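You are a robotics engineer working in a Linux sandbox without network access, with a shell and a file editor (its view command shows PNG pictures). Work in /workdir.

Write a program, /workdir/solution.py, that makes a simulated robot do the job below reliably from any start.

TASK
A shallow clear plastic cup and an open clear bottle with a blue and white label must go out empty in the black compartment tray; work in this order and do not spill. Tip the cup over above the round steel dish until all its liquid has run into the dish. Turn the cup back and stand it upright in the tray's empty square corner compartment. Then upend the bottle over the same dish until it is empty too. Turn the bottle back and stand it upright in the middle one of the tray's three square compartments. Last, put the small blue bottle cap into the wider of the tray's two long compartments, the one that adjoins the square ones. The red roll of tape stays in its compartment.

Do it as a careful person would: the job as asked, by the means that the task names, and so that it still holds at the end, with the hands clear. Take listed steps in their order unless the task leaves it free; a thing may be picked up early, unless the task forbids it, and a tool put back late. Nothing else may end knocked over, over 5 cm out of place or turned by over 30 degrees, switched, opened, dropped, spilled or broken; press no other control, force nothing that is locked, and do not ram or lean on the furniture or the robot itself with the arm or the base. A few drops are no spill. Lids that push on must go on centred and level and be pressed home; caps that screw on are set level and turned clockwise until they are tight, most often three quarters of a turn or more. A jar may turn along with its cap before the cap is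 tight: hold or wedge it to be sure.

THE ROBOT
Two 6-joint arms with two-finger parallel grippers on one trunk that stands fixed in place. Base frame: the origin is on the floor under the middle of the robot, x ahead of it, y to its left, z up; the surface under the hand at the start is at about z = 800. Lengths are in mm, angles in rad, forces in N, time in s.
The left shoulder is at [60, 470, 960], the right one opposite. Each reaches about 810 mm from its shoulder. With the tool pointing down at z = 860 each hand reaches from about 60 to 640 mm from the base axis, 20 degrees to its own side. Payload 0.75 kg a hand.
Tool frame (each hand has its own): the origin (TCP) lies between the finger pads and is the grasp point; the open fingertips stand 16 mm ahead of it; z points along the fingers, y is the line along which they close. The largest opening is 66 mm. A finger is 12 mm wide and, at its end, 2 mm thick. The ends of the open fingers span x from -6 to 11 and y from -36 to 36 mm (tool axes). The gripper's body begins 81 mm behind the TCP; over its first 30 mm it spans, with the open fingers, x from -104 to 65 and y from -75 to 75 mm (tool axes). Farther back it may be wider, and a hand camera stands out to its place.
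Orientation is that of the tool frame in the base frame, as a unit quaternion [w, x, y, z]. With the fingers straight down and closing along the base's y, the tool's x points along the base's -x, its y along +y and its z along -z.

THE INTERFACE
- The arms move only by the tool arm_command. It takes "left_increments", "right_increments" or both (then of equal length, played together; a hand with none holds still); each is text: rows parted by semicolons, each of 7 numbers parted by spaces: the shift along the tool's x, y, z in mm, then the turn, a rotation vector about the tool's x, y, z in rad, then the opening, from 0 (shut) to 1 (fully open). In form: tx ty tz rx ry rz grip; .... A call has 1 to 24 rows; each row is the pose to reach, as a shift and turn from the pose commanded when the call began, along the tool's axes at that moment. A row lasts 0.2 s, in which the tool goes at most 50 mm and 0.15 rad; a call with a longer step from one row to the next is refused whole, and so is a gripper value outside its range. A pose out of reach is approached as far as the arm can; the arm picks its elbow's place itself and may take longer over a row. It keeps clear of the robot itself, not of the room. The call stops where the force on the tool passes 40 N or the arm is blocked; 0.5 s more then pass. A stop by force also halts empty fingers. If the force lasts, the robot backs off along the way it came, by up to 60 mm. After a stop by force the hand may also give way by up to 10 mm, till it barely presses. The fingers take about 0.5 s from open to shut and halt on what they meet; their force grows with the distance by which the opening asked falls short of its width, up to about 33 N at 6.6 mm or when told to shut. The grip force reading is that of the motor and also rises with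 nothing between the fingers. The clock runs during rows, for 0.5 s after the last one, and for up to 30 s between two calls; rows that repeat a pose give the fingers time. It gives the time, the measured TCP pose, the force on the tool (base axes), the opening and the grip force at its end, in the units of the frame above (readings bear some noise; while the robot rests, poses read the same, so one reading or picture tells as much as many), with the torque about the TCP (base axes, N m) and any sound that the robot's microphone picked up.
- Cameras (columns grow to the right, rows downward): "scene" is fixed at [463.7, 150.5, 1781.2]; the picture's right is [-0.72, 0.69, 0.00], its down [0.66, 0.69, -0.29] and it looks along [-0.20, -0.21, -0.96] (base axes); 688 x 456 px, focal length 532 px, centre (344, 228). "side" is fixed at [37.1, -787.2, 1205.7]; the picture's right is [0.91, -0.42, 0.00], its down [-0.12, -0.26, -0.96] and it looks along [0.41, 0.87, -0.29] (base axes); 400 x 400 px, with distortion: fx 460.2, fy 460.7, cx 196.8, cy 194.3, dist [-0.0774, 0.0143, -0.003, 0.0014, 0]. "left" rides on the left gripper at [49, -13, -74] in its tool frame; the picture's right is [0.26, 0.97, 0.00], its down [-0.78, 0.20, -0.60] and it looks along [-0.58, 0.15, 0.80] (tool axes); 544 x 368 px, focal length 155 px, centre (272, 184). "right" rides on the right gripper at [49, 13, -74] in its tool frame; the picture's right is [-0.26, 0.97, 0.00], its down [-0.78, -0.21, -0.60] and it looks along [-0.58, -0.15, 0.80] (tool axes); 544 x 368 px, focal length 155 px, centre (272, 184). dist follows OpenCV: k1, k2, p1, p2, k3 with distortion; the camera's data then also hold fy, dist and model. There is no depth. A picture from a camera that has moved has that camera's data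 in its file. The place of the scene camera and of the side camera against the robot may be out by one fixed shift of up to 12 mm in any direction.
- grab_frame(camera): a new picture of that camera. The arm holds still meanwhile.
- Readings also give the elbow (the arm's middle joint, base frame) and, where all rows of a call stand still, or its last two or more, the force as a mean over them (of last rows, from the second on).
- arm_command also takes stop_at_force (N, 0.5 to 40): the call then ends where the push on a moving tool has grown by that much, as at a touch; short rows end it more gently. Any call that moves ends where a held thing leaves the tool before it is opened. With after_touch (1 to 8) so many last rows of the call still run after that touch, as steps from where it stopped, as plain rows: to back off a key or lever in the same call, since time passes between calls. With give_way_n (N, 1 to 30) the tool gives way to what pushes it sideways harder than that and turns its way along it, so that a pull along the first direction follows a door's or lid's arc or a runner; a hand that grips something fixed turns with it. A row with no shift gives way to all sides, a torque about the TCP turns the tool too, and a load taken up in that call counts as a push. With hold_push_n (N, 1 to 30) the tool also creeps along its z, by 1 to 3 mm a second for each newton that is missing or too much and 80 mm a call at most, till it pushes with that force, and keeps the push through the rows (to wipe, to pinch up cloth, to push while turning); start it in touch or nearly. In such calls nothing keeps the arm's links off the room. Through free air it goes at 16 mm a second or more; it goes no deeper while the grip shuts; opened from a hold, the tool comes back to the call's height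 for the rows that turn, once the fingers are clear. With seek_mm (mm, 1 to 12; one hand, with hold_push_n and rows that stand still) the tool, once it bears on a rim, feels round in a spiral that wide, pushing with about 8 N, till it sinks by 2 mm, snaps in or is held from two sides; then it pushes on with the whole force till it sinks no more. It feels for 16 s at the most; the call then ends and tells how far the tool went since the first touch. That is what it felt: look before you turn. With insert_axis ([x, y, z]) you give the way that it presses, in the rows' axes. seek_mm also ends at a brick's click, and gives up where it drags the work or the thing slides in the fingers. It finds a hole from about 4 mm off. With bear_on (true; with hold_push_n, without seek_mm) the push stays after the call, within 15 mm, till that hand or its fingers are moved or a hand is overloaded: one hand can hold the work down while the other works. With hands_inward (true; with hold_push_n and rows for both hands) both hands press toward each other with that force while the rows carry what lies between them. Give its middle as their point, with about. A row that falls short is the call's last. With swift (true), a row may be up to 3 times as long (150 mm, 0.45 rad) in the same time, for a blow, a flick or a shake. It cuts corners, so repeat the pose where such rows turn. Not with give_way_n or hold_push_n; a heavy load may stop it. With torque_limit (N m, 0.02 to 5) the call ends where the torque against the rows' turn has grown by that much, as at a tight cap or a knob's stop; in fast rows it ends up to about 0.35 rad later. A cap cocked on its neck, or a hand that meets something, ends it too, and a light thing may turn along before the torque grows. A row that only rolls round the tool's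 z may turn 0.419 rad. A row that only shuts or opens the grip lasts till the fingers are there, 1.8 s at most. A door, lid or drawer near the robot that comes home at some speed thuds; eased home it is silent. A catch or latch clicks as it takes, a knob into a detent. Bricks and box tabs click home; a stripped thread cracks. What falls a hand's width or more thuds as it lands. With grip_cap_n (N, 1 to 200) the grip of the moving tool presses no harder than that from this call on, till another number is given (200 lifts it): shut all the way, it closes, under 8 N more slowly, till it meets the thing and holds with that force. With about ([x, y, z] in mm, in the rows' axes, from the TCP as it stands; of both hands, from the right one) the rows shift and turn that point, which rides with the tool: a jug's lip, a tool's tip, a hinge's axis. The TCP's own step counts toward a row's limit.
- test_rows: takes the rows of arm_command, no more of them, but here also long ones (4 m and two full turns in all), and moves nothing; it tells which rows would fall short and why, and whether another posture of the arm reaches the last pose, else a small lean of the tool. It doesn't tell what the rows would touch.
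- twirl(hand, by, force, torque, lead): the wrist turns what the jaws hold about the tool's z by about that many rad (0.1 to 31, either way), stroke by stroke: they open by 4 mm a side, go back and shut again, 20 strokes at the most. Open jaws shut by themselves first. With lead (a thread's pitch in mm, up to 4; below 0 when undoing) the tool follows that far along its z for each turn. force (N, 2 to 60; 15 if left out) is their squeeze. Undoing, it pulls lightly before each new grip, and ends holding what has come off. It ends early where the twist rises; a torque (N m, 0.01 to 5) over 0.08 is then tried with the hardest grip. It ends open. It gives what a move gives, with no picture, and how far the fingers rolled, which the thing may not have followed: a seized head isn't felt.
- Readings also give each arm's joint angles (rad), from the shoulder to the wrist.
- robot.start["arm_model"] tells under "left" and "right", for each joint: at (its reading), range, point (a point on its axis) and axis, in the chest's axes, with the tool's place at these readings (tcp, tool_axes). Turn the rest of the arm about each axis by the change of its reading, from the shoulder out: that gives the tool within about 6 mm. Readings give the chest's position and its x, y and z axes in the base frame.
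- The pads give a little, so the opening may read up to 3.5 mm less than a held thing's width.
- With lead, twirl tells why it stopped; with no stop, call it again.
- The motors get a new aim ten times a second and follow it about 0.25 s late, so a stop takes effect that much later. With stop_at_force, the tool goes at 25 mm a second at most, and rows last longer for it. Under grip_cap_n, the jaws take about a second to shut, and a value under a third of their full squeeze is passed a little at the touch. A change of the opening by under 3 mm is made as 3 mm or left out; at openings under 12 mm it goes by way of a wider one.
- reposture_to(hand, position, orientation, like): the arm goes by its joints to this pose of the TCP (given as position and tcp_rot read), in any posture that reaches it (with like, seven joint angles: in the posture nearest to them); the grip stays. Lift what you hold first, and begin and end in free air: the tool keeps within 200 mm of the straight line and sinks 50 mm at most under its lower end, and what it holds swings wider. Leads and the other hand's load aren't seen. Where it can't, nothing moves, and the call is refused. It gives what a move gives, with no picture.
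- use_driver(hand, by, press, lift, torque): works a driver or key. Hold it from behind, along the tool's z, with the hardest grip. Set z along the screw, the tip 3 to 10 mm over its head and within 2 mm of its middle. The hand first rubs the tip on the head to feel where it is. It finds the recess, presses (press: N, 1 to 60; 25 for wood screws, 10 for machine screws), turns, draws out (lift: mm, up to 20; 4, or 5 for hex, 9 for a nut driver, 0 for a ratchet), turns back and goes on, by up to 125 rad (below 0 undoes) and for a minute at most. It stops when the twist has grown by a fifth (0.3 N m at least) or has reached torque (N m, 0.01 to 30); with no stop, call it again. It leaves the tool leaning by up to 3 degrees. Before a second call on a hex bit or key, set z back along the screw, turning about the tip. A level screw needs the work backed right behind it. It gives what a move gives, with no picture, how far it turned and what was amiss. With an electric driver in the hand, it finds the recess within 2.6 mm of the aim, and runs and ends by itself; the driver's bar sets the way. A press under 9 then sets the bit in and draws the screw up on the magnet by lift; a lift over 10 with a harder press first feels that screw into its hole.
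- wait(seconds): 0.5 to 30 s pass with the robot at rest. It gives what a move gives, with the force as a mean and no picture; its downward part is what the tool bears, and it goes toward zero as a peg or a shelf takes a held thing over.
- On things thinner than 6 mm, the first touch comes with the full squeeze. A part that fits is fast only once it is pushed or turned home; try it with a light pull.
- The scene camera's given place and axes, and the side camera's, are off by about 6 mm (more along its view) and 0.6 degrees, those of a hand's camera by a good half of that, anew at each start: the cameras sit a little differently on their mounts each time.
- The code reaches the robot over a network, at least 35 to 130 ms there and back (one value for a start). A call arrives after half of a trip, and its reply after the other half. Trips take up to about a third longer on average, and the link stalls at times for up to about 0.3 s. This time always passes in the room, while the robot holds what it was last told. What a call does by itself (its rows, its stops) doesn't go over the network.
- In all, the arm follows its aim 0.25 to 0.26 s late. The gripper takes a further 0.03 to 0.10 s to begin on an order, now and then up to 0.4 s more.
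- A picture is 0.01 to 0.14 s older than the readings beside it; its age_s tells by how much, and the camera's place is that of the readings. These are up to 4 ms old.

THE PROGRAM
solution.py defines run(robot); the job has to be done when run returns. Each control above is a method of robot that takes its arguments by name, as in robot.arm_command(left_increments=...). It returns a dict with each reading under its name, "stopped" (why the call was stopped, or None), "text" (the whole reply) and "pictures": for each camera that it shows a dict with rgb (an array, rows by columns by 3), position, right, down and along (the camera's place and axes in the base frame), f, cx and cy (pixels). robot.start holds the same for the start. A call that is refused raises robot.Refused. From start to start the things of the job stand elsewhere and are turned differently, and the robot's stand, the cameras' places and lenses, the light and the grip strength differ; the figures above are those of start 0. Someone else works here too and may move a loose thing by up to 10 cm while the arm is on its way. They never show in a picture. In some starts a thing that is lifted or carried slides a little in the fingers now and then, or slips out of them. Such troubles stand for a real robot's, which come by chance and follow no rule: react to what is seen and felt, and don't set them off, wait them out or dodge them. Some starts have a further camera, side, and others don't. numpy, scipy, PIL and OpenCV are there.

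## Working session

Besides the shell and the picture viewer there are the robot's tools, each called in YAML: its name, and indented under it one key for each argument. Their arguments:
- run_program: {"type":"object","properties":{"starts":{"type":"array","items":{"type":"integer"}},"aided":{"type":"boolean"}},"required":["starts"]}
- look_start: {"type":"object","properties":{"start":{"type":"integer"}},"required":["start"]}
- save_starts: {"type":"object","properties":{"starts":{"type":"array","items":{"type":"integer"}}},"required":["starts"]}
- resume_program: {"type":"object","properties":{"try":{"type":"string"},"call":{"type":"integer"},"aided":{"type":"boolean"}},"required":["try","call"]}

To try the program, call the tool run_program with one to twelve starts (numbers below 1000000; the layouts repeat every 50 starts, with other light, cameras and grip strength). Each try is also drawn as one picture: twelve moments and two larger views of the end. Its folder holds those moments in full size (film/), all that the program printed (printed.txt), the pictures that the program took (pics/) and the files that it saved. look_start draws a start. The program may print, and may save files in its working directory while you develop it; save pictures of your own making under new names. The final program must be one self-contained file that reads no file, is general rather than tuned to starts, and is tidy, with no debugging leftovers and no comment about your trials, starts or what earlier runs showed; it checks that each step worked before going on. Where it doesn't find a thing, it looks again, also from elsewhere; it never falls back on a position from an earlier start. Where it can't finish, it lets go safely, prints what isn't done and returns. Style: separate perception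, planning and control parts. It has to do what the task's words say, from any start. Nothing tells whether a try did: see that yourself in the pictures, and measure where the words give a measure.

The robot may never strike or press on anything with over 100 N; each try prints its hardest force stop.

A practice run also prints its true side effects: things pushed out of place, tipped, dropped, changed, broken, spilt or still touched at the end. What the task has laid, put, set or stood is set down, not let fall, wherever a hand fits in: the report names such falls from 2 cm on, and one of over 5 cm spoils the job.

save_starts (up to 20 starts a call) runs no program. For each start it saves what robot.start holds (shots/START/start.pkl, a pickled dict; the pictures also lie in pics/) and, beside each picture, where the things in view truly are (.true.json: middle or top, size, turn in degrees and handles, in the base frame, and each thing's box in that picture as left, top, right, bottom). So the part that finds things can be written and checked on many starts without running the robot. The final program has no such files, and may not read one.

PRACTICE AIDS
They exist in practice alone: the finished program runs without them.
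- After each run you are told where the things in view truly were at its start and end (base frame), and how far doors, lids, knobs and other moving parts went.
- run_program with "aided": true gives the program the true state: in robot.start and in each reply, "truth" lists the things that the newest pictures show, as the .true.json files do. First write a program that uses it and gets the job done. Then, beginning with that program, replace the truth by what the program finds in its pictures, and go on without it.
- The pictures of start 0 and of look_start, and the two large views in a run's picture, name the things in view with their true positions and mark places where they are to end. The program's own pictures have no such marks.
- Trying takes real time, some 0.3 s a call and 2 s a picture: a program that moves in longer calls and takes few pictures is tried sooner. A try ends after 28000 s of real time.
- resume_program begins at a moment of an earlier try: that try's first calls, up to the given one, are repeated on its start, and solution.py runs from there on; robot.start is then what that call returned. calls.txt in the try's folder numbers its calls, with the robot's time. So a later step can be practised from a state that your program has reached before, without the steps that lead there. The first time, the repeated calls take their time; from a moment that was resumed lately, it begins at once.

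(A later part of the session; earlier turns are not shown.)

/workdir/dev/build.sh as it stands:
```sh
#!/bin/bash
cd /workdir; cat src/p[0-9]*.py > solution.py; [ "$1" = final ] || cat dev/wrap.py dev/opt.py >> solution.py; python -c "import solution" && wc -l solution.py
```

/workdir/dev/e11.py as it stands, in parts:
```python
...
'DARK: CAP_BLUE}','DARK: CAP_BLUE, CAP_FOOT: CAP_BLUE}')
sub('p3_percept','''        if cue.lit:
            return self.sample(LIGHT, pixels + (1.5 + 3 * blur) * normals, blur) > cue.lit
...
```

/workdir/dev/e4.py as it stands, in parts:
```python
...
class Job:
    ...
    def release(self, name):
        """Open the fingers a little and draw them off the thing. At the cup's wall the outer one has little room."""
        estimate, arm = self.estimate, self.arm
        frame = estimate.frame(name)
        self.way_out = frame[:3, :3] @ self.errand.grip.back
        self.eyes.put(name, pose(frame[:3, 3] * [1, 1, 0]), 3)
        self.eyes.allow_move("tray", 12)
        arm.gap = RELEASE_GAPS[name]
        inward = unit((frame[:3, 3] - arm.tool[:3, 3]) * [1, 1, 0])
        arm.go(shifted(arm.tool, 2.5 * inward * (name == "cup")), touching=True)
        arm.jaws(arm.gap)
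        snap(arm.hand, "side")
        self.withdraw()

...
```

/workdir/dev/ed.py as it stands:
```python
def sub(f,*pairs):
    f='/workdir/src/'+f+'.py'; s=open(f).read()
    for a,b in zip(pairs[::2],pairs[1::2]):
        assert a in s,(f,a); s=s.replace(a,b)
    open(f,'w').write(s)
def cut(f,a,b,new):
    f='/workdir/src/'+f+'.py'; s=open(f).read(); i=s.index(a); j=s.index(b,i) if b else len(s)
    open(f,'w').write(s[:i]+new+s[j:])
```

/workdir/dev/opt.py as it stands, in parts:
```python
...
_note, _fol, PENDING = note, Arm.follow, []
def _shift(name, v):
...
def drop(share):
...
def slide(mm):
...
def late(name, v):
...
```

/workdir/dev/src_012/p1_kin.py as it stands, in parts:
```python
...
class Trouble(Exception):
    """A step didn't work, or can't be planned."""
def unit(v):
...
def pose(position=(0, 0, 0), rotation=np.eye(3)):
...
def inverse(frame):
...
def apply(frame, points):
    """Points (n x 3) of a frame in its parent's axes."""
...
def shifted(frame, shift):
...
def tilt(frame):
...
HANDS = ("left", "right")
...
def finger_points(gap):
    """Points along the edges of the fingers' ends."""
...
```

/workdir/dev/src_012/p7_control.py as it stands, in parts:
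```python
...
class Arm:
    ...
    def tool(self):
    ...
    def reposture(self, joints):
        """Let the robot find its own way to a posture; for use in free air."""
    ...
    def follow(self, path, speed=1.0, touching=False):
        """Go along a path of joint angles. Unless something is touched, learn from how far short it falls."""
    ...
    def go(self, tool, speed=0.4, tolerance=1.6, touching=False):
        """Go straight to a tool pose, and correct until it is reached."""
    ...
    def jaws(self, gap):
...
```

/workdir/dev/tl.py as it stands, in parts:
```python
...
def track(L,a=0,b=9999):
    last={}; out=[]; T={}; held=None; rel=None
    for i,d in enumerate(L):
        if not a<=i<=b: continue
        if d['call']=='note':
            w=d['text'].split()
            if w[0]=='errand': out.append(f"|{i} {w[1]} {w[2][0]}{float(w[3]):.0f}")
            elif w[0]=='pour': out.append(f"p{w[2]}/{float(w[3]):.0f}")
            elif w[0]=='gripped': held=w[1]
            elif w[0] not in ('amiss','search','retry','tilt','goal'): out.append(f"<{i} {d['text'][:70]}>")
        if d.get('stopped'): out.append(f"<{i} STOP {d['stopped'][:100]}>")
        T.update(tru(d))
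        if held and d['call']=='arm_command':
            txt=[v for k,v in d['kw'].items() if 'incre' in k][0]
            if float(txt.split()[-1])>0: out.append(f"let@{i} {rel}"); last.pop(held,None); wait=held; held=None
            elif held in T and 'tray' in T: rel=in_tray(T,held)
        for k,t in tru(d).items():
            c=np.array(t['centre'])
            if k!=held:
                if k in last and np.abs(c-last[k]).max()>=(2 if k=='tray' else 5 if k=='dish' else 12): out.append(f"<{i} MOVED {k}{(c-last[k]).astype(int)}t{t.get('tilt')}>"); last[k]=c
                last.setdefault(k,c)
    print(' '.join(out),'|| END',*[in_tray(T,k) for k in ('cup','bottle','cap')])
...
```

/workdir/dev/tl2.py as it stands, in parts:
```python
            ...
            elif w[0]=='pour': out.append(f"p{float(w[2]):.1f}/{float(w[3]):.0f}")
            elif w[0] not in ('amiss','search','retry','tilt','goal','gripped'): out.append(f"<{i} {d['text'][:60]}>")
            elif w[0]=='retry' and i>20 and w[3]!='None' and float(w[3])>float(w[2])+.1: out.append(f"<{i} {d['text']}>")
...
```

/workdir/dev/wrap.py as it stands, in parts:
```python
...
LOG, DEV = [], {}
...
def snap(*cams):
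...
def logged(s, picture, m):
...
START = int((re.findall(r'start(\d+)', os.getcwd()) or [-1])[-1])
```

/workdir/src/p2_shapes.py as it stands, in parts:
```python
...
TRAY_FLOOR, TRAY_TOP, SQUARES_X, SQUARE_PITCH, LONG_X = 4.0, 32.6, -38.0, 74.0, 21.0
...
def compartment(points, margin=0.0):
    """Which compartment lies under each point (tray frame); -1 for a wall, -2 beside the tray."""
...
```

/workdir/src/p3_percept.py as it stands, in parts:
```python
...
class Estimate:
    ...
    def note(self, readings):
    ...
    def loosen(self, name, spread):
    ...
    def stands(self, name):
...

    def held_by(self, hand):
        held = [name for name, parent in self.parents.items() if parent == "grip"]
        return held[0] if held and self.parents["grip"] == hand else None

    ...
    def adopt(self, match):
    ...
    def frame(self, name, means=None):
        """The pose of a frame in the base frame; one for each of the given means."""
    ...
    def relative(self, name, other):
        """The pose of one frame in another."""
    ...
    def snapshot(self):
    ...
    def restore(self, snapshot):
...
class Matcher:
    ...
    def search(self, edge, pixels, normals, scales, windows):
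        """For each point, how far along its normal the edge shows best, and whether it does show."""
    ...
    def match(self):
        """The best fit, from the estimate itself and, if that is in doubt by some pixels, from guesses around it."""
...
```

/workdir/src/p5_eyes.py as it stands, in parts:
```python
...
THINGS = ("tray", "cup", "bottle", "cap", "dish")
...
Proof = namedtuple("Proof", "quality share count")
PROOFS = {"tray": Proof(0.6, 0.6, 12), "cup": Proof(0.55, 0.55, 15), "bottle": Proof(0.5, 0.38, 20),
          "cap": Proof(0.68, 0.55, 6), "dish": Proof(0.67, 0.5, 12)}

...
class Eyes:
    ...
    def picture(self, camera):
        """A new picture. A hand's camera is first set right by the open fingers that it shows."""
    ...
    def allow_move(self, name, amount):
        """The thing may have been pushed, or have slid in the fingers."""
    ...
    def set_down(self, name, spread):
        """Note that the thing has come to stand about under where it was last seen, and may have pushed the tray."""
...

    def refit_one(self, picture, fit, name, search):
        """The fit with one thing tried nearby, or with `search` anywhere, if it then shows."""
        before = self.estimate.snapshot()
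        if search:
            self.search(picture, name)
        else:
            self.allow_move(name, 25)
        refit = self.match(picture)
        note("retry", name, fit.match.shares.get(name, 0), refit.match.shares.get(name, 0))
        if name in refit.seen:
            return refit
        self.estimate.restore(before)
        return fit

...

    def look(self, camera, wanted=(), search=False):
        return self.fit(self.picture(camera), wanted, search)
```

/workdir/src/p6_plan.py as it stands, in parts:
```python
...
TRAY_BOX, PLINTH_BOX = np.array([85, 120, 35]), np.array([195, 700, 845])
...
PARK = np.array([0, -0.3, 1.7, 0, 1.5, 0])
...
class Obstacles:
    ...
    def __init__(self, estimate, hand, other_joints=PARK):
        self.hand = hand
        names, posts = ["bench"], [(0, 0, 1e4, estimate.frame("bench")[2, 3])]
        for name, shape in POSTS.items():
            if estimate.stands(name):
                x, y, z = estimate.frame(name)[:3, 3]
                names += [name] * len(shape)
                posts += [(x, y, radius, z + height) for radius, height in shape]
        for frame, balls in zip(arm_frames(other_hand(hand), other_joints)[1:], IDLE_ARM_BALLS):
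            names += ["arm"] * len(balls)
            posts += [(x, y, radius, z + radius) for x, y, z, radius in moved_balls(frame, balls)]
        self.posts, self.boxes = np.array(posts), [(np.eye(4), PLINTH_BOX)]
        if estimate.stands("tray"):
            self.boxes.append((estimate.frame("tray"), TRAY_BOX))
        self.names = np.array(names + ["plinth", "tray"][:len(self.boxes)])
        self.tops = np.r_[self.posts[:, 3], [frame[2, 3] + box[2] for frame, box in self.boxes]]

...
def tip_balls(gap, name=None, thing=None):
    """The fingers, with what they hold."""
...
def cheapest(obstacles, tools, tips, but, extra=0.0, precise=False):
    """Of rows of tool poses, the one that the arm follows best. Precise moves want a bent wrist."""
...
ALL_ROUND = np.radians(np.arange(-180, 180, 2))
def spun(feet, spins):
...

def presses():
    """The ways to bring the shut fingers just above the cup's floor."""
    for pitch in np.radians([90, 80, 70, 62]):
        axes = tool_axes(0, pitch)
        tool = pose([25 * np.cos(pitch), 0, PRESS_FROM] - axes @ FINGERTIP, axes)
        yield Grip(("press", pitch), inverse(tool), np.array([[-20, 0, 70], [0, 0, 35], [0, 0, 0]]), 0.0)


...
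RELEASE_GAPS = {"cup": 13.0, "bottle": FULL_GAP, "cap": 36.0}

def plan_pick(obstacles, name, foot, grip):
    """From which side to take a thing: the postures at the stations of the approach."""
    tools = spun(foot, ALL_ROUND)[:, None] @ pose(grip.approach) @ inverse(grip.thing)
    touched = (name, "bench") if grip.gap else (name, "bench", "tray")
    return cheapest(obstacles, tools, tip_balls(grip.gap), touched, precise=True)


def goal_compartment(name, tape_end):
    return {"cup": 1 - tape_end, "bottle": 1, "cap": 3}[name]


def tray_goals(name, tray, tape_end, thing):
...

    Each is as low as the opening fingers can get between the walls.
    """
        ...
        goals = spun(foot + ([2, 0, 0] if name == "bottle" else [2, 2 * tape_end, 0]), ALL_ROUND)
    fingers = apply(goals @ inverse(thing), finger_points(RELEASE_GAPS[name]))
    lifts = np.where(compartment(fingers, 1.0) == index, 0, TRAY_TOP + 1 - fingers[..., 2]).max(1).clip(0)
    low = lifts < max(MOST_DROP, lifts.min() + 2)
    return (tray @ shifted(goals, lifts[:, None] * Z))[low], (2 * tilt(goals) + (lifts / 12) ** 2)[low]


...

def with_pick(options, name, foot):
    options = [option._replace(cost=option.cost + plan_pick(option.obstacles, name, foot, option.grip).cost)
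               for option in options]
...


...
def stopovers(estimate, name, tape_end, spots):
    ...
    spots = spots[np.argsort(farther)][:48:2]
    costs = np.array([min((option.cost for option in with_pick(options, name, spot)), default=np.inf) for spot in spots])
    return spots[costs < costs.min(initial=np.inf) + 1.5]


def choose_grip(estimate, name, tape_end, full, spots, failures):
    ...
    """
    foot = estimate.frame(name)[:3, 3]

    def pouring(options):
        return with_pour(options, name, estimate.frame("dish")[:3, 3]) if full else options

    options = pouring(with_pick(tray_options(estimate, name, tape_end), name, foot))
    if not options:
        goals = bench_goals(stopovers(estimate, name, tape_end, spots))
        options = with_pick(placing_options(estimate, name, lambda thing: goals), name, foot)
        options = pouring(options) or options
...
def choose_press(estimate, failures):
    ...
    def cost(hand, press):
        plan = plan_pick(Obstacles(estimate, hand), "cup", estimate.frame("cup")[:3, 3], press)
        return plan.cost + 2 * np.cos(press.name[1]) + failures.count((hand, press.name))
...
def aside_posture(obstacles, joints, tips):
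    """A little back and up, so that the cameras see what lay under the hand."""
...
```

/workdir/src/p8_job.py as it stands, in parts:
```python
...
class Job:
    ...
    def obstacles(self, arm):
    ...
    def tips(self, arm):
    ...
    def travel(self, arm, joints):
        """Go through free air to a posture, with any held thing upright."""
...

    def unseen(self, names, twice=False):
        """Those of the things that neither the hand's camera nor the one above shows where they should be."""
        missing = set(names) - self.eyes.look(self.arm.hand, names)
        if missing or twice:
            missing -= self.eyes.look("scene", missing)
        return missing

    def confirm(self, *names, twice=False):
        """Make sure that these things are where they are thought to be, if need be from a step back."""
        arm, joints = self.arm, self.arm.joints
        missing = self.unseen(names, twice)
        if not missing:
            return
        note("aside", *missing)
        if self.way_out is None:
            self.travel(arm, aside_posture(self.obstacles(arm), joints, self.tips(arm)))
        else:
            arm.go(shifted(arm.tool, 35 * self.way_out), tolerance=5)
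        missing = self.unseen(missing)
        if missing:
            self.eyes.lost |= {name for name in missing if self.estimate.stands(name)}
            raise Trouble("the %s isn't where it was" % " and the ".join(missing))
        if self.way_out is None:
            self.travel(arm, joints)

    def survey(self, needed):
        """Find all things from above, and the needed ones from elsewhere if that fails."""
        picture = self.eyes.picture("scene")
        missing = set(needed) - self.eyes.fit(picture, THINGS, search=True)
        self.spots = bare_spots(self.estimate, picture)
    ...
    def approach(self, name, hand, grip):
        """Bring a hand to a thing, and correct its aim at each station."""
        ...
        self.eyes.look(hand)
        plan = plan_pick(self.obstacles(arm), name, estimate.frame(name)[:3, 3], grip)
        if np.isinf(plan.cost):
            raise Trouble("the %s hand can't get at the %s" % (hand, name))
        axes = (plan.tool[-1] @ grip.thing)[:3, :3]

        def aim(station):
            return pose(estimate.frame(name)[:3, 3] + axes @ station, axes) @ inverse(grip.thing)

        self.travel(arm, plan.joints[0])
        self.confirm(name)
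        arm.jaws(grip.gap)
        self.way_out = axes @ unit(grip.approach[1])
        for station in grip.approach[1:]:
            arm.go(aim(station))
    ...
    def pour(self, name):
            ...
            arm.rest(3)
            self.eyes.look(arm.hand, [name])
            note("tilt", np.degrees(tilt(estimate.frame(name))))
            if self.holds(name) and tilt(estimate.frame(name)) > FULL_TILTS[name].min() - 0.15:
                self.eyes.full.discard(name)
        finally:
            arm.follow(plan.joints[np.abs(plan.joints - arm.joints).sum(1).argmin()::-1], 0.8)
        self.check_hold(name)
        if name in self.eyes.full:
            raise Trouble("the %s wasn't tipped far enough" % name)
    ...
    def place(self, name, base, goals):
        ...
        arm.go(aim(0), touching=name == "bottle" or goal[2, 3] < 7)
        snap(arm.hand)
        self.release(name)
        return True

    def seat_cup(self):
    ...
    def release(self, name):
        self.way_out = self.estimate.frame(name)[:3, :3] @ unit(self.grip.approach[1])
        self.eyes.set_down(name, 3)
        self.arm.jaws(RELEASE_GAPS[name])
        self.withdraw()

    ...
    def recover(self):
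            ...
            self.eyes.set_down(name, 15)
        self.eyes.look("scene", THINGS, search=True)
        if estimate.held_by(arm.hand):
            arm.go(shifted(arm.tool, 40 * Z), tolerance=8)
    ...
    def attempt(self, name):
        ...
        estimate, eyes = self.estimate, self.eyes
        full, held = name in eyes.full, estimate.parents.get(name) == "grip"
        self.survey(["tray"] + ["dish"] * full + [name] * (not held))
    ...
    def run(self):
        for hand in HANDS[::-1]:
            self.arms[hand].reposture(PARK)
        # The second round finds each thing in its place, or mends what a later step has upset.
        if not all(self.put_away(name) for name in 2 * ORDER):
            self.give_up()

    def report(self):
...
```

```bash
cd /workdir/dev; export OMP_NUM_THREADS=1 OPENBLAS_NUM_THREADS=1; python - <<'E'
from ed import *
sub('p5_eyes','''"bottle": Proof(0.5, 0.38, 20),
          "cap": Proof(0.68, 0.55, 6), "dish": Proof(0.67, 0.5, 12)}''','''"bottle": Proof(0.53, 0.38, 20),
          "cap": Proof(0.6, 0.55, 6), "dish": Proof(0.58, 0.5, 12)}''')
cut('p6_plan','def plan_pick(','def goal_compartment','''def finger_lifts(tools, gap, index):
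    """How far tool poses (tray frame) have to rise for the fingers to reach into none but this compartment."""
    fingers = apply(tools, finger_points(gap))
    return np.where(compartment(fingers, 1.0) == index, 0, TRAY_TOP + 1 - fingers[..., 2]).max(-1).clip(0)


def plan_pick(obstacles, name, frame, grip):
    """From which side to take a thing at this pose: the postures at the stations of the approach."""
    tools = frame @ spun(np.zeros(3), ALL_ROUND)[:, None] @ pose(grip.approach) @ inverse(grip.thing)
    touched, costs, to_tray = (name, "bench"), 0.0, inverse(obstacles.tray)
    index = compartment((to_tray @ frame)[:3, 3], -3)
    if index >= 0:
        lifts = finger_lifts(to_tray @ tools[:, -1], grip.gap, index)
        touched, costs = (*touched, "tray"), np.where(lifts < 6, (lifts / 3) ** 2, np.inf)
    return cheapest(obstacles, tools, tip_balls(grip.gap), touched, costs, precise=True)


''')
sub('p6_plan','''    fingers = apply(goals @ inverse(thing), finger_points(RELEASE_GAPS[name]))
    lifts = np.where(compartment(fingers, 1.0) == index, 0, TRAY_TOP + 1 - fingers[..., 2]).max(1).clip(0)
''','''    lifts = finger_lifts(goals @ inverse(thing), RELEASE_GAPS[name], index)
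''','''        if estimate.stands("tray"):
            self.boxes.append((estimate.frame("tray"), TRAY_BOX))
''','''        self.tray = estimate.frame("tray") if estimate.stands("tray") else None
        if self.tray is not None:
            self.boxes.append((self.tray, TRAY_BOX))
''','''def with_pick(options, name, foot):
    options = [option._replace(cost=option.cost + plan_pick(option.obstacles, name, foot, option.grip).cost)''',
'''def with_pick(options, name, frame):
    options = [option._replace(cost=option.cost + plan_pick(option.obstacles, name, frame, option.grip).cost)''',
'with_pick(options, name, spot))','with_pick(options, name, pose(spot)))',
'''    foot = estimate.frame(name)[:3, 3]

    def pouring''','''    frame = estimate.frame(name)

    def pouring''','tape_end), name, foot))','tape_end), name, frame))','lambda thing: goals), name, foot)','lambda thing: goals), name, frame)',
'''"cup", estimate.frame("cup")[:3, 3], press)''','''"cup", estimate.frame("cup"), press)''')
cut('p8_job','    def unseen(','    def survey(','''    def unseen(self, names, twice=False):
        """Those of the things that neither the hand's camera nor the one above shows where they should be."""
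        missing, lost = set(names), set(self.eyes.lost)
        for camera in ("scene", self.arm.hand) if twice else (self.arm.hand, "scene"):
            if missing or twice:
                missing -= self.eyes.look(camera, names if twice else missing)
        if self.eyes.lost - lost:
            raise Trouble("the %s has been moved" % " and the ".join(self.eyes.lost - lost))
        return missing

    def confirm(self, *names, twice=False):
        """Make sure that these things are where they are thought to be, if need be from a step back."""
        arm, joints = self.arm, self.arm.joints
        missing = self.unseen(names, twice)
        if not missing:
            return
        note("aside", *missing)
        if self.way_out is None:
            self.travel(arm, aside_posture(self.obstacles(arm), joints, self.tips(arm)))
        else:
            arm.go(shifted(arm.tool, 35 * self.way_out), tolerance=5)
        missing = self.unseen(missing)
        if missing:
            self.eyes.lost |= {name for name in missing if self.estimate.stands(name)}
            raise Trouble("the %s isn't where it was" % " and the ".join(missing))
        if self.way_out is None:
            self.travel(arm, joints)

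''')
sub('p8_job','''        plan = plan_pick(self.obstacles(arm), name, estimate.frame(name)[:3, 3], grip)
''','''        plan = plan_pick(self.obstacles(arm), name, estimate.frame(name), grip)
''','''        axes = (plan.tool[-1] @ grip.thing)[:3, :3]

        def aim(station):
            return pose(estimate.frame(name)[:3, 3] + axes @ station, axes) @ inverse(grip.thing)

        self.travel(arm, plan.joints[0])
        self.confirm(name)
        arm.jaws(grip.gap)
        self.way_out = axes @ unit(grip.approach[1])
''','''        spin = inverse(estimate.frame(name)) @ plan.tool[-1] @ grip.thing

        def aim(station):
            return estimate.frame(name) @ spin @ pose(station) @ inverse(grip.thing)

        self.travel(arm, plan.joints[0])
        self.confirm(name, twice=True)
        arm.jaws(grip.gap)
        self.way_out = unit(plan.tool[1, :3, 3] - plan.tool[-1, :3, 3])
''','''        snap(arm.hand)
        self.release(name)
        return True
''','''        self.eyes.look(arm.hand, [name])
        place = estimate.relative(name, base)
        note("release", name, place[:3, 3] - goal[:3, 3], np.degrees(tilt(place) - tilt(goal)))
        if (place[2, 3] > goal[2, 3] + 7 or tilt(place) > tilt(goal) + 0.15) and len(self.failures) < 4:
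            raise Trouble("the %s has caught on something" % name)
        self.release(name)
        return True
''','''        self.eyes.set_down(name, 3)
        self.arm.jaws''','''        self.eyes.set_down(name, 3)
        self.seated = self.seated and name != "cup"
        self.arm.jaws''','''            self.arms[hand].reposture(PARK)
''','''            try:
                self.arms[hand].reposture(PARK)
            except Trouble:
                self.arms[hand].follow([PARK])
''')
sub('p6_plan','''def presses():''','''def presses():''')
E
python - <<'E'
import re
s=open('/workdir/dev/tl.py').read().replace("'tilt','goal'):","'tilt','goal','release'):"); open('/workdir/dev/tl.py','w').write(s)
s=open('/workdir/dev/tl2.py').read().replace("'goal','gripped')","'goal','gripped','release')"); open('/workdir/dev/tl2.py','w').write(s)
E
time python bm.py b 010 011 014_start3 014_start4 014_start7
```

```text
cup 22 mean [-0.1 -0.8 -1.4] sd [0.6 0.7 0.6] tilt rms 0.8 worst 14_3@30[-2 -2 -3] 11_16@57[ 0 -2 -2] 11_21@59[ 0 -1 -2] 14_7@90[ 0 -2 -2]
bottle 24 mean [-0.3 -1.5 -1.4] sd [1.5 1.  1. ] tilt rms 1.1 worst 14_4@105[ 3 -3  0] 11_18@147[-2 -3 -2] 10_13@127[ 3 -1 -2] 11_19@126[-1  0 -3]
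cap 33 mean [ 0.5 -0.1  1.1] sd [1.6 0.6 1.2] tilt rms 3.5 worst 14_7@314[ 3 -1  3] 10_2@172[3 0 3] 11_17@210[ 2 -1  3] 14_3@325[3 1 2]
loosened [('10_10', ['191l:loosened dish cap 59.38 70.35']), ('10_13', ['23l:loosened bottle 82.9 101.54']), ('10_8', ['185s:loosened cap 172.46 209.61']), ('10_9', ['174r:loosened dish tray 91.2 105.89']), ('11_14', ['129r:loosened dish 86.17 97.26']), ('11_15', ['88l:loosened dish 145.93 187.12']), ('11_17', ['215r:loosened cap 92.82 104.56']), ('11_18', ['152r:loosened tray 147.05 159.73', '181s:loosened cap 189.63 206.03']), ('11_19', ['89l:loosened dish 154.26 179.37', '103s:loosened dish 191.01 232.14']), ('11_20', ['131r:loosened cup 137.62 156.62']), ('11_21', ['200s:loosened cap 184.95 207.81']), ('14_3', ['73l:loosened dish 54.48 73.98']), ('14_4', ['147l:loosened dish 49.08 64.49']), ('14_7', ['150r:loosened dish 89.42 103.26', '160l:loosened dish 133.59 158.11', '176s:loosened dish 188.73 221.88', '212l:loosened dish 61.34 71.44'])]
real	6m13.685s
user	11m54.743s
sys	0m3.304s
```

```bash
cd /workdir/dev; export OMP_NUM_THREADS=1 OPENBLAS_NUM_THREADS=1; python - <<'E'
from ed import *
cut('p5_eyes','    def refit_one(','    def look(','''    def refit(self, picture, fit, name, search):
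        """The fit with one thing tried nearby, or with `search` anywhere, if it then shows."""
        estimate, before = self.estimate, self.estimate.snapshot()
        if search:
            self.search(picture, name)
        elif estimate.stands(name) or picture.camera in HANDS:
            self.allow_move(name, 25)
        else:
            # The hand's camera tells how a thing is held; the one above tells where the hand is.
            estimate.loosen(estimate.parents["grip"], 0.7 * estimate.OFFSET_SPREAD)
        refit = self.match(picture)
        note("retry", name, fit.match.shares.get(name, 0), refit.match.shares.get(name, 0))
        if name in refit.seen:
            if picture.camera == "scene" and not search: note("loosened", name, fit.match.shares[name], refit.match.shares[name])
            return refit
        estimate.restore(before)
        return fit

    def fit(self, picture, wanted=(), search=False):
        """Fit the estimate to the things that the picture shows, and tell which those are.

        Wanted things that don't show where they should are tried nearby, and with `search` anywhere.
        The camera above shows things so plainly that any standing thing which it misses counts as lost.
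        """
        estimate, fit, above = self.estimate, self.match(picture), picture.camera == "scene"
        for name in THINGS:
            if name in fit.amiss and (name in wanted or above and name in fit.missed - self.lost):
                fit = self.refit(picture, fit, name, search=False)
            if search and name in wanted and name in (fit.amiss | self.lost) - fit.seen and not estimate.is_held(name):
                fit = self.refit(picture, fit, name, search=True)
        self.lost = self.lost - fit.seen | {name for name in fit.missed if above and estimate.stands(name)}
        if fit.amiss:
            note("amiss", *["%s %.2f/%d" % (name, fit.match.shares[name], fit.match.counts[name]) for name in fit.amiss])
            fit = self.match(picture, set(THINGS) - fit.amiss)
        estimate.adopt(fit.match)
        logged(self, picture, fit.match)
        return fit.seen

''')
sub('p3_percept','''    def held_by(self, hand):''','''    def is_held(self, name):
        return self.parents.get(name) == "grip"

    def held_by(self, hand):''')
sub('p8_job','estimate.parents.get(name) == "grip"','estimate.is_held(name)')
E
python rp.py 014_start2 14 102 | cut -c1-200;  python rp.py 010_start8 170 200 | cut -c1-200;  python rp.py 011_start21 185 215 | cut -c1-200
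```

```text
16 r  tra 0.95/22[-1,4,1] cap 1.00/5 
19 r  cup 0.92/72 amiss dish 0.00/5 bottle 0.32/38
23 r  cup 0.92/64 amiss bottle 0.14/7
26 r  cup 0.98/59 amiss bottle 0.00/2
32 r  cup* 0.95/43[-11,7,1]t4/3 amiss bottle 0.33/3
35 r  cup* 0.95/41[-11,7,-1]t4/3 amiss bottle 0.25/8
38 r  cup* 0.95/41[-10,10,1]t6/6 amiss cap 0.06/16 dish 0.08/25
41 s  tra 0.98/60[2,-3,1] cup* 0.94/34[0,-3,-6]t5/6 bot 1.00/70[0,-4,0] cap 1.00/24[1,-4,0] retry cup 0.06 0.94 loosened cup 0.06 0.94 retry dish 0.04 0.3 amiss dish 0.04/27
46 r  tra 1.00/3[2,-3,0] cup* 0.98/41[-1,-3,-3]t4/6 
48 s  tra 0.90/49[1,-3,1] cup* 1.00/35[0,-3,-1]t5/6 bot 1.00/70[0,-4,0] cap 1.00/24[0,-5,0] amiss dish 0.00/56
53 s  tra 0.90/49[1,-3,1] cup* 1.00/35[2,-3,1]t6/6 bot 1.00/70[0,-4,0] cap 1.00/24[1,-5,0] amiss dish 0.00/56
61 s  tra 0.97/62 bot 1.00/70[0,-4,0] cap 1.00/24[1,-5,0] amiss dish 0.02/56
66 r  cup* 0.90/41[0,-2,1]t9/9 cap 1.00/6 
69 s  tra 0.86/56[0,-3,1] cup* 0.97/33[1,-3,0]t9/9 bot 1.00/70[-1,-4,0] cap 1.00/24[0,-5,0] amiss dish 0.02/56
72 r  tra 1.00/3[1,-3,1] cup* 0.95/43[1,-2,-1]t5/5 
73 s  tra 0.85/62[0,-3,1] cup* 0.97/37[1,-3,0]t4/5 bot 1.00/70[-1,-4,0] cap 1.00/24[0,-5,0] amiss dish 0.02/56
80 r  cup* 0.91/44[-2,0,0]t116/116 bot 0.68/37 
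84 r  tra 1.00/3[1,-3,1] cup* 0.91/45[1,-2,1]t5/5 
86 r  tra 0.90/20[0,-3,2] cup* 0.95/44[-2,-3,0]t2/2 
88 s  tra 0.93/55[-1,-2,2] cup* 0.82/44[-1,-2,0]t2/2 bot 1.00/70[-2,-4,1] cap 1.00/24[-2,-5,1] amiss dish 0.02/56
92 r  tra 1.00/16[-2,-2,2] cup* 0.95/44[-1,-2,0]t1/1 
94 s  tra 0.94/53[-2,-2,2] cup* 0.73/48[-1,-2,1]t1/1 bot 1.00/70[-2,-4,1] cap 1.00/24[-2,-5,1] amiss dish 0.02/56
100 r  tra 0.92/12[-3,-1,2] cup* 0.74/43[1,1,-3]t3/6 
101 s  tra 0.92/53[-2,-2,2] cup* 0.62/52[0,0,-3]t3/6 bot 1.00/70[-2,-4,0] cap 1.00/24[-1,-5,0] amiss dish 0.02/56
172 r  tra 1.00/8[0,0,0] cap 1.00/30 dis 1.00/8 
174 r  tra 1.00/1[0,1,0] cap 1.00/30 dis 0.80/10 
179 r  tra 1.00/3[1,1,0] cap* 0.90/21[-1,0,0]t1/0 dis 0.86/7 
181 r  tra 1.00/8[0,1,0] cap* 0.95/19[0,0,-1]t1/0 dis 1.00/7 
184 r  tra 0.92/13[3,2,0] cup 1.00/16[4,1,-1]t0/0 bot 0.73/11[4,2,-1]t0/0 cap* 0.78/23[7,2,1]t1/4 dis 0.58/19 
185 s  tra 0.98/43[3,2,0] cup 0.73/48[4,1,-1]t0/0 bot 0.65/69[3,1,-1]t0/0 cap* 1.00/10[2,3,2]t1/4 dis 0.89/56[1,1,1] retry cap 0.0 1.0 loosened cap 0.0 1.0
189 r  cup 1.00/11[4,1,-1]t0/0 bot 0.71/14[4,2,-1]t0/0 cap* 0.79/24[3,2,-1]t5/8 dis 0.60/10 amiss tray 0.53/15
190 s  tra 0.98/46[3,2,0] cup 0.94/48[3,1,-1]t0/0 bot 0.64/69[4,1,-1]t0/0 cap* 1.00/3[2,2,0]t5/8 dis 0.89/56[1,1,1] 
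194 r  bot 0.62/16[4,2,-1]t0/0 cap* 0.76/17[2,2,0]t5/8 dis 0.57/7 amiss tray 0.58/12
195 s  tra 0.96/46[3,2,0] cup 0.98/48[4,1,-1]t1/0 bot 0.65/69[4,1,-1]t0/0 cap* 1.00/4[3,2,0]t5/8 dis 0.88/56[2,1,1] 
200 r  tra 0.87/23[3,3,0] cup 0.94/17[3,2,-1]t1/0 bot 0.57/23[3,2,-1]t0/0 cap 1.00/25[3,3,0]t0/0 dis 0.60/15 
187 r  cap 0.77/31 dis 1.00/2 
189 r  cap 0.68/22 dis 0.75/4 
193 r  cap* 0.79/14[-3,-1,0]t1/0 dis 0.67/3 
196 r  cap* 0.75/20[-2,-1,-1]t1/0 dis 0.67/3 
199 r  tra 0.95/21[-2,1,0] cup 0.72/18[-1,0,-1]t2/2 bot 0.57/21[-2,0,-1]t3/0 cap* 0.75/20[1,1,1]t3/7 dis 0.50/14 
200 s  tra 1.00/43[-2,1,0] cup 0.98/48[-2,0,-1]t2/2 bot 0.67/69[-2,-1,-1]t2/0 cap* 0.92/12[-4,1,2]t3/7 dis 0.82/56[-3,0,1] retry cap 0.42 0.92 loosened cap 0.42 0.92
203 r  tra 1.00/18[-2,1,0] cup 0.71/14[-2,0,-1]t2/2 bot 0.79/19[-2,0,-1]t2/0 cap* 0.75/20[-1,1,1]t5/12 dis 0.77/13 
204 s  tra 1.00/44[-2,1,0] cup 1.00/48[-2,0,-1]t2/2 bot 0.84/69[-2,-1,-1]t1/0 cap* 0.82/11[-3,1,-1]t4/12 dis 0.82/56[-3,0,1] 
207 r  tra 1.00/20[-2,1,0] bot 0.84/19[-2,0,-1]t2/0 cap* 0.69/16[-2,0,0]t6/14 dis 0.73/11 
213 r  tra 0.96/27[-3,1,0] cup 0.83/23[-3,0,-1]t2/2 bot 0.56/27[-2,0,-1]t1/0 cap 0.62/26[-4,1,0]t0/0 dis 0.55/20 
```

```bash
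cd /workdir/dev; export OMP_NUM_THREADS=1 OPENBLAS_NUM_THREADS=1; python - <<'E'
from ed import *
sub('p5_eyes','''        else:
            # The hand's camera tells how a thing is held; the one above tells where the hand is.
''','''        elif fit.match.counts[name] >= 25:
            # The hand's camera tells how a thing is held; a good view from above tells where the hand is.
''')
sub('p8_job','''        self.eyes.look("scene", THINGS, search=True)
        if estimate.held_by''','''        self.eyes.look("scene", THINGS, search=True)
        if estimate.held_by''')
E
cat >> inj.py <<'E'
def offset_goal(name, v):
    """set the thing down this far off its goal, once, and skip the check"""
    def act(arm, path, a, k):
        _note('INJ offgoal', *v); job = DEV['job']; e = DEV['est']
        e.bases['tray'] = shifted(e.bases['tray'], [*v, 0]); look, job.eyes.look = job.eyes.look, lambda c, w=(), search=False: set(w)
        rel = job.release
        def release(n):
            job.release = rel; job.eyes.look = look
            e.bases['tray'] = shifted(e.bases['tray'], [-v[0], -v[1], 0]); rel(n)
        job.release = release
        _fol(arm, path, *a, **k)
    return act
_ji = Job.__init__
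def _j(s, robot): _ji(s, robot); DEV['job'] = s
Job.__init__ = _j
E
cat > faults.py <<'E'
TODO = {
 2: [('errand cup', _shift('cup', (-15, 12))), ('gripped bottle', _shift('dish', (14, -14))), ('errand bottle', _shift('bottle', (18, 10))), ('errand cap', _shift('cap', (-12, 14)))],
 5: [('goal cup', 1, offset_goal('cup', (3, -12))), ('goal cap', 1, offset_goal('cap', (40, 0)))],
 6: [('errand cup', 20, late('cup', (12, 10))), ('gripped cup', _shift('tray', (-12, 10))), ('errand bottle', 20, late('bottle', (-10, 12))), ('errand cap', 20, late('cap', (10, -10)))],
 8: [('tilt', 20, drop(.9)), ('gripped bottle', 1, slide((0, 0, 22)))],
 9: [('goal cup', 1, offset_goal('cup', (14, 0))), ('gripped cap', 20, drop(.85))],
}.get(START, [])
E
cat inj.py faults.py > opt.py; ./build.sh
```

```text
1912 solution.py
```

run_program:
  starts: [2,5,6,8,9]
  aided: true

```text
start 2: the program ran to its end; ended at 352 s after 173 calls; force stops 0; side effects: none; picture: runs/015_start2/film.png
truly, at the start (base frame, mm): clear scrap cup middle [307.0, 145.0, 816.0], turned -168.0 degrees; steel dish middle [363.0, 32.0, 818.0], turned -90.0 degrees; tray top [297.0, -156.0, 804.0], turned -90.0 degrees; alcohol bottle middle [437.0, 159.0, 874.0], turned -178.0 degrees; tray top [297.0, -230.0, 804.0], turned -90.0 degrees; lid middle [440.0, 10.0, 808.0], turned -90.0 degrees; tray top [356.0, -230.0, 804.0], turned -90.0 degrees; parts tray middle [335.0, -230.0, 817.0], turned -90.0 degrees; insulating tape middle [297.0, -304.0, 813.0], turned -90.0 degrees; flight battery middle [535.0, 50.0, 814.0], turned -90.0 degrees; red lead of the blue battery middle [546.0, -25.0, 804.0]; blue battery plug middle [535.0, -79.0, 804.0], turned 0.0 degrees; black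 lead of the blue battery middle [556.0, -25.0, 803.0]; pitch stick middle [573.0, 267.0, 851.0], turned to 0.0 degrees (shut -26.0, open 26.0); right tricopter motor middle [610.0, -279.0, 822.0], turned to -0.0 degrees (shut 0.0, open 360.0); beeper switch middle [529.0, 360.0, 840.0], slid to 0.0 (shut 0.0, open 10.0)
truly, at the end (base frame, mm): clear scrap cup middle [299.0, -152.0, 824.0], turned 21.0 degrees; steel dish middle [363.0, 32.0, 818.0], turned -90.0 degrees; tray top [298.0, -154.0, 804.0], turned -90.0 degrees; alcohol bottle middle [296.0, -224.0, 878.0], turned -79.0 degrees; tray top [298.0, -228.0, 804.0], turned -90.0 degrees; lid middle [355.0, -277.0, 812.0], turned 94.0 degrees; tray top [357.0, -228.0, 804.0], turned -90.0 degrees; stubby screwdriver middle [410.0, 570.0, 816.0], turned -110.0 degrees; tail tricopter motor middle [577.0, -533.0, 866.0], turned to -0.0 degrees (shut 0.0, open 360.0); circuit board middle [515.0, 480.0, 804.0], turned -90.0 degrees; throttle stick middle [564.0, 353.0, 849.0], turned to -26.0 degrees (shut -26.0, open 26.0); marker pen middle [280.0, 610.0, 809.0], turned -80.0 degrees; insulating tape middle [298.0, -302.0, 813.0], turned -90.0 degrees; pitch stick middle [573.0, 267.0, 851.0], turned to 0.0 degrees (shut -26.0, open 26.0); radio transmitter middle [569.0, 310.0, 818.0], turned -90.0 degrees; flight battery middle [440.0, -710.0, 814.0], turned -90.0 degrees
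truly, parts that move: pitch stick turns from -26 (shut) to 26 (open) degrees: 0 at the start, 0 to 0 on the way, 0 at the end; right tricopter motor turns from 0 (shut) to 360 (open) degrees: -0 at the start, -0 to -0 on the way, -0 at the end; beeper switch slides from 0 (shut) to 10 (open) mm: 0 at the start, 0 to 0 on the way, 0 at the end; throttle stick turns from -26 (shut) to 26 (open) degrees: -26 at the start, -26 to -26 on the way, -26 at the end; tail tricopter motor turns from 0 (shut) to 360 (open) degrees: -0 at the start, -0 to -0 on the way, -0 at the end; flight camera turns from 0 (shut) to 50 (open) degrees: 17 at the start, 17 to 17 on the way, 17 at the end; front left motor turns from 0 (shut) to 360 (open) degrees: -0 at the start, -0 to -0 on the way, -0 at the end
Done.

start 5: the program ran to its end; ended at 634 s after 306 calls; force stops 0; side effects: tray was pushed out of place; alu tube was pushed out of place; picture: runs/015_start5/film.png
truly, at the start (base frame, mm): clear scrap cup middle [345.0, 298.0, 816.0], turned -19.0 degrees; steel dish middle [355.0, -50.0, 818.0], turned -90.0 degrees; tray top [297.0, -156.0, 804.0], turned -90.0 degrees; alcohol bottle middle [258.0, 16.0, 874.0], turned 148.0 degrees; tray top [297.0, -230.0, 804.0], turned -90.0 degrees; lid middle [440.0, 10.0, 808.0], turned -90.0 degrees; tray top [356.0, -230.0, 804.0], turned -90.0 degrees; parts tray middle [335.0, -230.0, 817.0], turned -90.0 degrees; insulating tape middle [297.0, -304.0, 813.0], turned -90.0 degrees; blue battery plug middle [535.0, -78.0, 804.0], turned 0.0 degrees; flight battery middle [535.0, 50.0, 814.0], turned -90.0 degrees; red lead of the blue battery middle [546.0, -25.0, 804.0]; black lead of the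 blue battery middle [556.0, -25.0, 803.0]; thin bamboo skewer middle [649.0, -154.0, 809.0], turned 131.0 degrees; tricopter frame middle [699.0, -404.0, 835.0], turned -180.0 degrees; white cable tie middle [690.0, -227.0, 802.0], turned 130.0 degrees
truly, at the end (base frame, mm): clear scrap cup middle [332.0, -185.0, 825.0], turned 143.0 degrees; steel dish middle [355.0, -50.0, 818.0], turned -90.0 degrees; tray top [332.0, -187.0, 804.0], turned -80.0 degrees; alcohol bottle middle [343.0, -261.0, 878.0], turned 169.0 degrees; tray top [345.0, -260.0, 804.0], turned -80.0 degrees; lid middle [414.0, -328.0, 812.0], turned 36.0 degrees; tray top [403.0, -250.0, 804.0], turned -80.0 degrees; tail tricopter motor middle [577.0, -533.0, 866.0], turned to -0.0 degrees (shut 0.0, open 360.0); insulating tape middle [354.0, -336.0, 813.0], turned -81.0 degrees; stubby screwdriver middle [410.0, 570.0, 816.0], turned -110.0 degrees; beeper switch middle [529.0, 360.0, 840.0], slid to 0.0 (shut 0.0, open 10.0); circuit board middle [515.0, 480.0, 804.0], turned -90.0 degrees; marker pen middle [280.0, 610.0, 809.0], turned -80.0 degrees; throttle stick middle [564.0, 353.0, 849.0], turned to -26.0 degrees (shut -26.0, open 26.0); parts tray middle [382.0, -254.0, 817.0], turned -80.0 degrees; flight battery middle [440.0, -710.0, 814.0], turned -90.0 degrees
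truly, parts that move: radio power switch slides from 0 (shut) to 10 (open) mm: 0 at the start, 0 to 0 on the way, 0 at the end; beeper switch slides from 0 (shut) to 10 (open) mm: 0 at the start, 0 to 0 on the way, 0 at the end; throttle stick turns from -26 (shut) to 26 (open) degrees: -26 at the start, -26 to -26 on the way, -26 at the end; arming switch slides from 0 (shut) to 10 (open) mm: 0 at the start, 0 to 0 on the way, 0 at the end; pitch stick turns from -26 (shut) to 26 (open) degrees: 0 at the start, 0 to 0 on the way, 0 at the end; flight camera turns from 0 (shut) to 50 (open) degrees: 17 at the start, 17 to 17 on the way, 17 at the end; front left motor turns from 0 (shut) to 360 (open) degrees: -0 at the start, -0 to -0 on the way, -0 at the end; right tricopter motor turns from 0 (shut) to 360 (open) degrees: -0 at the start, -0 to -0 on the way, -0 at the end
bottle: the right arm was stopped: stopped in row 5 (right hand): the held thing left the tool; the commanded pose is now the measured one
bottle: the right arm didn't get to its aim
bottle: the right arm didn't get to its aim
bottle: the right arm didn't get to its aim
cap: the right arm didn't get to its aim
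cap: the dish has been moved
cap: the cap isn't in the fingers
cap: the right arm didn't get to its aim
Done.

start 6: the program ran to its end; ended at 420 s after 208 calls; force stops 0; side effects: none; picture: runs/015_start6/film.png
truly, at the start (base frame, mm): clear scrap cup middle [389.0, 390.0, 816.0], turned 131.0 degrees; steel dish middle [355.0, 50.0, 818.0], turned -90.0 degrees; tray top [297.0, -56.0, 804.0], turned -90.0 degrees; alcohol bottle middle [366.0, 149.0, 874.0], turned 28.0 degrees; tray top [297.0, -130.0, 804.0], turned -90.0 degrees; lid middle [440.0, 110.0, 808.0], turned -90.0 degrees; tray top [356.0, -130.0, 804.0], turned -90.0 degrees; parts tray middle [335.0, -130.0, 817.0], turned -90.0 degrees; insulating tape middle [297.0, -204.0, 813.0], turned -90.0 degrees; arming switch middle [529.0, 370.0, 840.0], slid to 0.0 (shut 0.0, open 10.0); flight battery middle [535.0, 150.0, 814.0], turned -90.0 degrees; blue battery plug middle [535.0, 22.0, 804.0], turned 0.0 degrees; red lead of the blue battery middle [546.0, 75.0, 804.0]; black lead of the blue battery middle [556.0, 75.0, 803.0]; beeper switch middle [529.0, 460.0, 840.0], slid to 0.0 (shut 0.0, open 10.0); radio transmitter middle [569.0, 410.0, 818.0], turned -90.0 degrees
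truly, at the end (base frame, mm): clear scrap cup middle [298.0, -53.0, 822.0], turned -155.0 degrees; steel dish middle [355.0, 50.0, 818.0], turned -90.0 degrees; tray top [299.0, -54.0, 804.0], turned -91.0 degrees; alcohol bottle middle [299.0, -122.0, 878.0], turned 14.0 degrees; tray top [298.0, -128.0, 804.0], turned -91.0 degrees; lid middle [353.0, -189.0, 812.0], turned -29.0 degrees; tray top [357.0, -129.0, 804.0], turned -91.0 degrees; beeper switch middle [529.0, 460.0, 840.0], slid to 0.0 (shut 0.0, open 10.0); tail tricopter motor middle [577.0, -433.0, 866.0], turned to -0.0 degrees (shut 0.0, open 360.0); arming switch middle [529.0, 370.0, 840.0], slid to 0.0 (shut 0.0, open 10.0); flight battery middle [440.0, -610.0, 814.0], turned -90.0 degrees; clockwise spare propeller middle [340.0, -610.0, 803.0], turned -78.0 degrees; pitch stick middle [573.0, 367.0, 851.0], turned to 0.0 degrees (shut -26.0, open 26.0); anticlockwise spare propeller middle [280.0, -610.0, 803.0], turned -96.0 degrees; radio transmitter middle [569.0, 410.0, 818.0], turned -90.0 degrees; circuit board middle [515.0, 580.0, 804.0], turned -90.0 degrees
truly, parts that move: arming switch slides from 0 (shut) to 10 (open) mm: 0 at the start, 0 to 0 on the way, 0 at the end; beeper switch slides from 0 (shut) to 10 (open) mm: 0 at the start, 0 to 0 on the way, 0 at the end; tail tricopter motor turns from 0 (shut) to 360 (open) degrees: -0 at the start, -0 to -0 on the way, -0 at the end; pitch stick turns from -26 (shut) to 26 (open) degrees: 0 at the start, 0 to 0 on the way, 0 at the end; flight camera turns from 0 (shut) to 50 (open) degrees: 17 at the start, 17 to 17 on the way, 17 at the end; right tricopter motor turns from 0 (shut) to 360 (open) degrees: -0 at the start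, -0 to -0 on the way, -0 at the end; front left motor turns from 0 (shut) to 360 (open) degrees: -0 at the start, -0 to -0 on the way, -0 at the end
cup: no clear way for the left arm
Done.

start 8: the program ran to its end; ended at 418 s after 209 calls; force stops 1, the hardest at 40 N; side effects: black tape was pushed out of place; picture: runs/015_start8/film.png
truly, at the start (base frame, mm): clear scrap cup middle [330.0, 266.0, 816.0], turned -23.0 degrees; steel dish middle [339.0, 56.0, 818.0], turned 139.0 degrees; tray top [347.0, -106.0, 804.0], turned -90.0 degrees; alcohol bottle middle [463.0, 181.0, 874.0], turned -155.0 degrees; tray top [347.0, -180.0, 804.0], turned -90.0 degrees; lid middle [490.0, 60.0, 808.0], turned -90.0 degrees; tray top [406.0, -180.0, 804.0], turned -90.0 degrees; parts tray middle [385.0, -180.0, 817.0], turned -90.0 degrees; insulating tape middle [347.0, -254.0, 813.0], turned -90.0 degrees; blue battery plug middle [585.0, -29.0, 804.0], turned 0.0 degrees; flight battery middle [585.0, 100.0, 814.0], turned -90.0 degrees; red lead of the blue battery middle [596.0, 25.0, 804.0]; black lead of the blue battery middle [606.0, 25.0, 803.0]
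truly, at the end (base frame, mm): clear scrap cup middle [398.0, -139.0, 829.0], turned 47.0 degrees; steel dish middle [348.0, 64.0, 818.0], turned 151.0 degrees; tray top [396.0, -138.0, 804.0], turned -105.0 degrees; alcohol bottle middle [428.0, 143.0, 874.0], turned -157.0 degrees; tray top [377.0, -209.0, 804.0], turned -105.0 degrees; lid middle [490.0, 60.0, 808.0], turned -90.0 degrees; tray top [435.0, -225.0, 804.0], turned -105.0 degrees; insulating tape middle [716.0, 512.0, 809.0], turned -148.0 degrees; throttle stick middle [606.0, 407.0, 849.0], turned to -26.0 degrees (shut -26.0, open 26.0); sponge middle [814.0, 500.0, 816.0]; radio power switch middle [620.0, 369.0, 840.0], slid to 0.0 (shut 0.0, open 10.0); radio transmitter middle [611.0, 364.0, 818.0], turned -90.0 degrees; beeper switch middle [572.0, 414.0, 840.0], slid to 0.0 (shut 0.0, open 10.0); pitch stick middle [616.0, 321.0, 851.0], turned to -0.0 degrees (shut -26.0, open 26.0); circuit board middle [565.0, 530.0, 804.0], turned -90.0 degrees; board holder thumbscrew middle [690.0, 624.0, 828.0], turned to 300.0 degrees (shut 0.0, open 300.0)
truly, parts that move: tail tricopter motor turns from 0 (shut) to 360 (open) degrees: -0 at the start, -0 to -0 on the way, -0 at the end; beeper switch slides from 0 (shut) to 10 (open) mm: 0 at the start, 0 to 0 on the way, 0 at the end; throttle stick turns from -26 (shut) to 26 (open) degrees: -26 at the start, -26 to -26 on the way, -26 at the end; arming switch slides from 0 (shut) to 10 (open) mm: 0 at the start, 0 to 0 on the way, 0 at the end; pitch stick turns from -26 (shut) to 26 (open) degrees: 0 at the start, 0 to 0 on the way, -0 at the end; radio power switch slides from 0 (shut) to 10 (open) mm: 0 at the start, 0 to 0 on the way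, 0 at the end; right tricopter motor turns from 0 (shut) to 360 (open) degrees: -0 at the start, -0 to -0 on the way, -0 at the end; front left motor turns from 0 (shut) to 360 (open) degrees: -0 at the start, -0 to -0 on the way, -0 at the end
cup: injected: it left the tool
bottle: the left arm was stopped: stopped in row 6 (left hand): the held thing left the tool; the commanded pose is now the measured one
bottle: the left arm didn't get to its aim
bottle: the left arm didn't get to its aim
bottle: the left arm didn't get to its aim
bottle: the left arm was stopped: stopped in row 6 (left hand): the force on the tool passed its limit at 40 N (the readings are from after the stop); the commanded pose is now the measured one
bottle: the left arm didn't get to its aim
bottle: the left arm didn't get to its aim
bottle: the left arm didn't get to its aim
bottle: the left arm didn't get to its aim
bottle: the left arm didn't get to its aim
the left arm didn't get to its aim
the left arm didn't get to its aim
no clear way for the left arm
Not done: empty the bottle; put the bottle in its compartment; put the cap in its compartment.

start 9: the program ran to its end; ended at 676 s after 375 calls; force stops 0; side effects: none; picture: runs/015_start9/film.png
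truly, at the start (base frame, mm): clear scrap cup middle [406.0, 191.0, 816.0], turned -38.0 degrees; steel dish middle [355.0, -50.0, 818.0], turned -90.0 degrees; tray top [297.0, -156.0, 804.0], turned -90.0 degrees; alcohol bottle middle [304.0, 56.0, 874.0], turned -94.0 degrees; tray top [297.0, -230.0, 804.0], turned -90.0 degrees; lid middle [440.0, 10.0, 808.0], turned -90.0 degrees; tray top [356.0, -230.0, 804.0], turned -90.0 degrees; parts tray middle [335.0, -230.0, 817.0], turned -90.0 degrees; insulating tape middle [297.0, -304.0, 813.0], turned -90.0 degrees; flight battery middle [535.0, 50.0, 814.0], turned -90.0 degrees; blue battery plug middle [535.0, -78.0, 804.0], turned 0.0 degrees; arming switch middle [529.0, 270.0, 840.0], slid to 0.0 (shut 0.0, open 10.0); red lead of the blue battery middle [546.0, -25.0, 804.0]; black lead of the blue battery middle [556.0, -25.0, 803.0]; pitch stick middle [573.0, 267.0, 851.0], turned to 0.0 degrees (shut -26.0, open 26.0); right tricopter motor middle [610.0, -279.0, 822.0], turned to -0.0 degrees (shut 0.0, open 360.0)
truly, at the end (base frame, mm): clear scrap cup middle [294.0, -148.0, 825.0], turned -84.0 degrees; steel dish middle [355.0, -50.0, 818.0], turned -90.0 degrees; tray top [297.0, -151.0, 804.0], turned -90.0 degrees; alcohol bottle middle [298.0, -223.0, 878.0], turned -123.0 degrees; tray top [297.0, -225.0, 804.0], turned -90.0 degrees; lid middle [361.0, -295.0, 818.0], turned 72.0 degrees; tray top [356.0, -225.0, 804.0], turned -90.0 degrees; stubby screwdriver middle [410.0, 570.0, 816.0], turned -110.0 degrees; tail tricopter motor middle [577.0, -533.0, 866.0], turned to -0.0 degrees (shut 0.0, open 360.0); beeper switch middle [529.0, 360.0, 840.0], slid to 0.0 (shut 0.0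, open 10.0); circuit board middle [515.0, 480.0, 804.0], turned -90.0 degrees; throttle stick middle [564.0, 353.0, 849.0], turned to -26.0 degrees (shut -26.0, open 26.0); marker pen middle [280.0, 610.0, 809.0], turned -80.0 degrees; insulating tape middle [297.0, -299.0, 813.0], turned -90.0 degrees; arming switch middle [529.0, 270.0, 840.0], slid to 0.0 (shut 0.0, open 10.0); radio power switch middle [577.0, 315.0, 840.0], slid to 0.0 (shut 0.0, open 10.0)
truly, parts that move: arming switch slides from 0 (shut) to 10 (open) mm: 0 at the start, 0 to 0 on the way, 0 at the end; pitch stick turns from -26 (shut) to 26 (open) degrees: 0 at the start, 0 to 0 on the way, 0 at the end; right tricopter motor turns from 0 (shut) to 360 (open) degrees: -0 at the start, -0 to -0 on the way, -0 at the end; tail tricopter motor turns from 0 (shut) to 360 (open) degrees: -0 at the start, -0 to -0 on the way, -0 at the end; beeper switch slides from 0 (shut) to 10 (open) mm: 0 at the start, 0 to 0 on the way, 0 at the end; throttle stick turns from -26 (shut) to 26 (open) degrees: -26 at the start, -26 to -26 on the way, -26 at the end; radio power switch slides from 0 (shut) to 10 (open) mm: 0 at the start, 0 to 0 on the way, 0 at the end; front left motor turns from 0 (shut) to 360 (open) degrees: -0 at the start, -0 to -0 on the way, -0 at the end
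cup: the cup has caught on something
cap: injected: it left the tool
cap: the cap isn't in the fingers
cap: the dish has been moved
Done.
```

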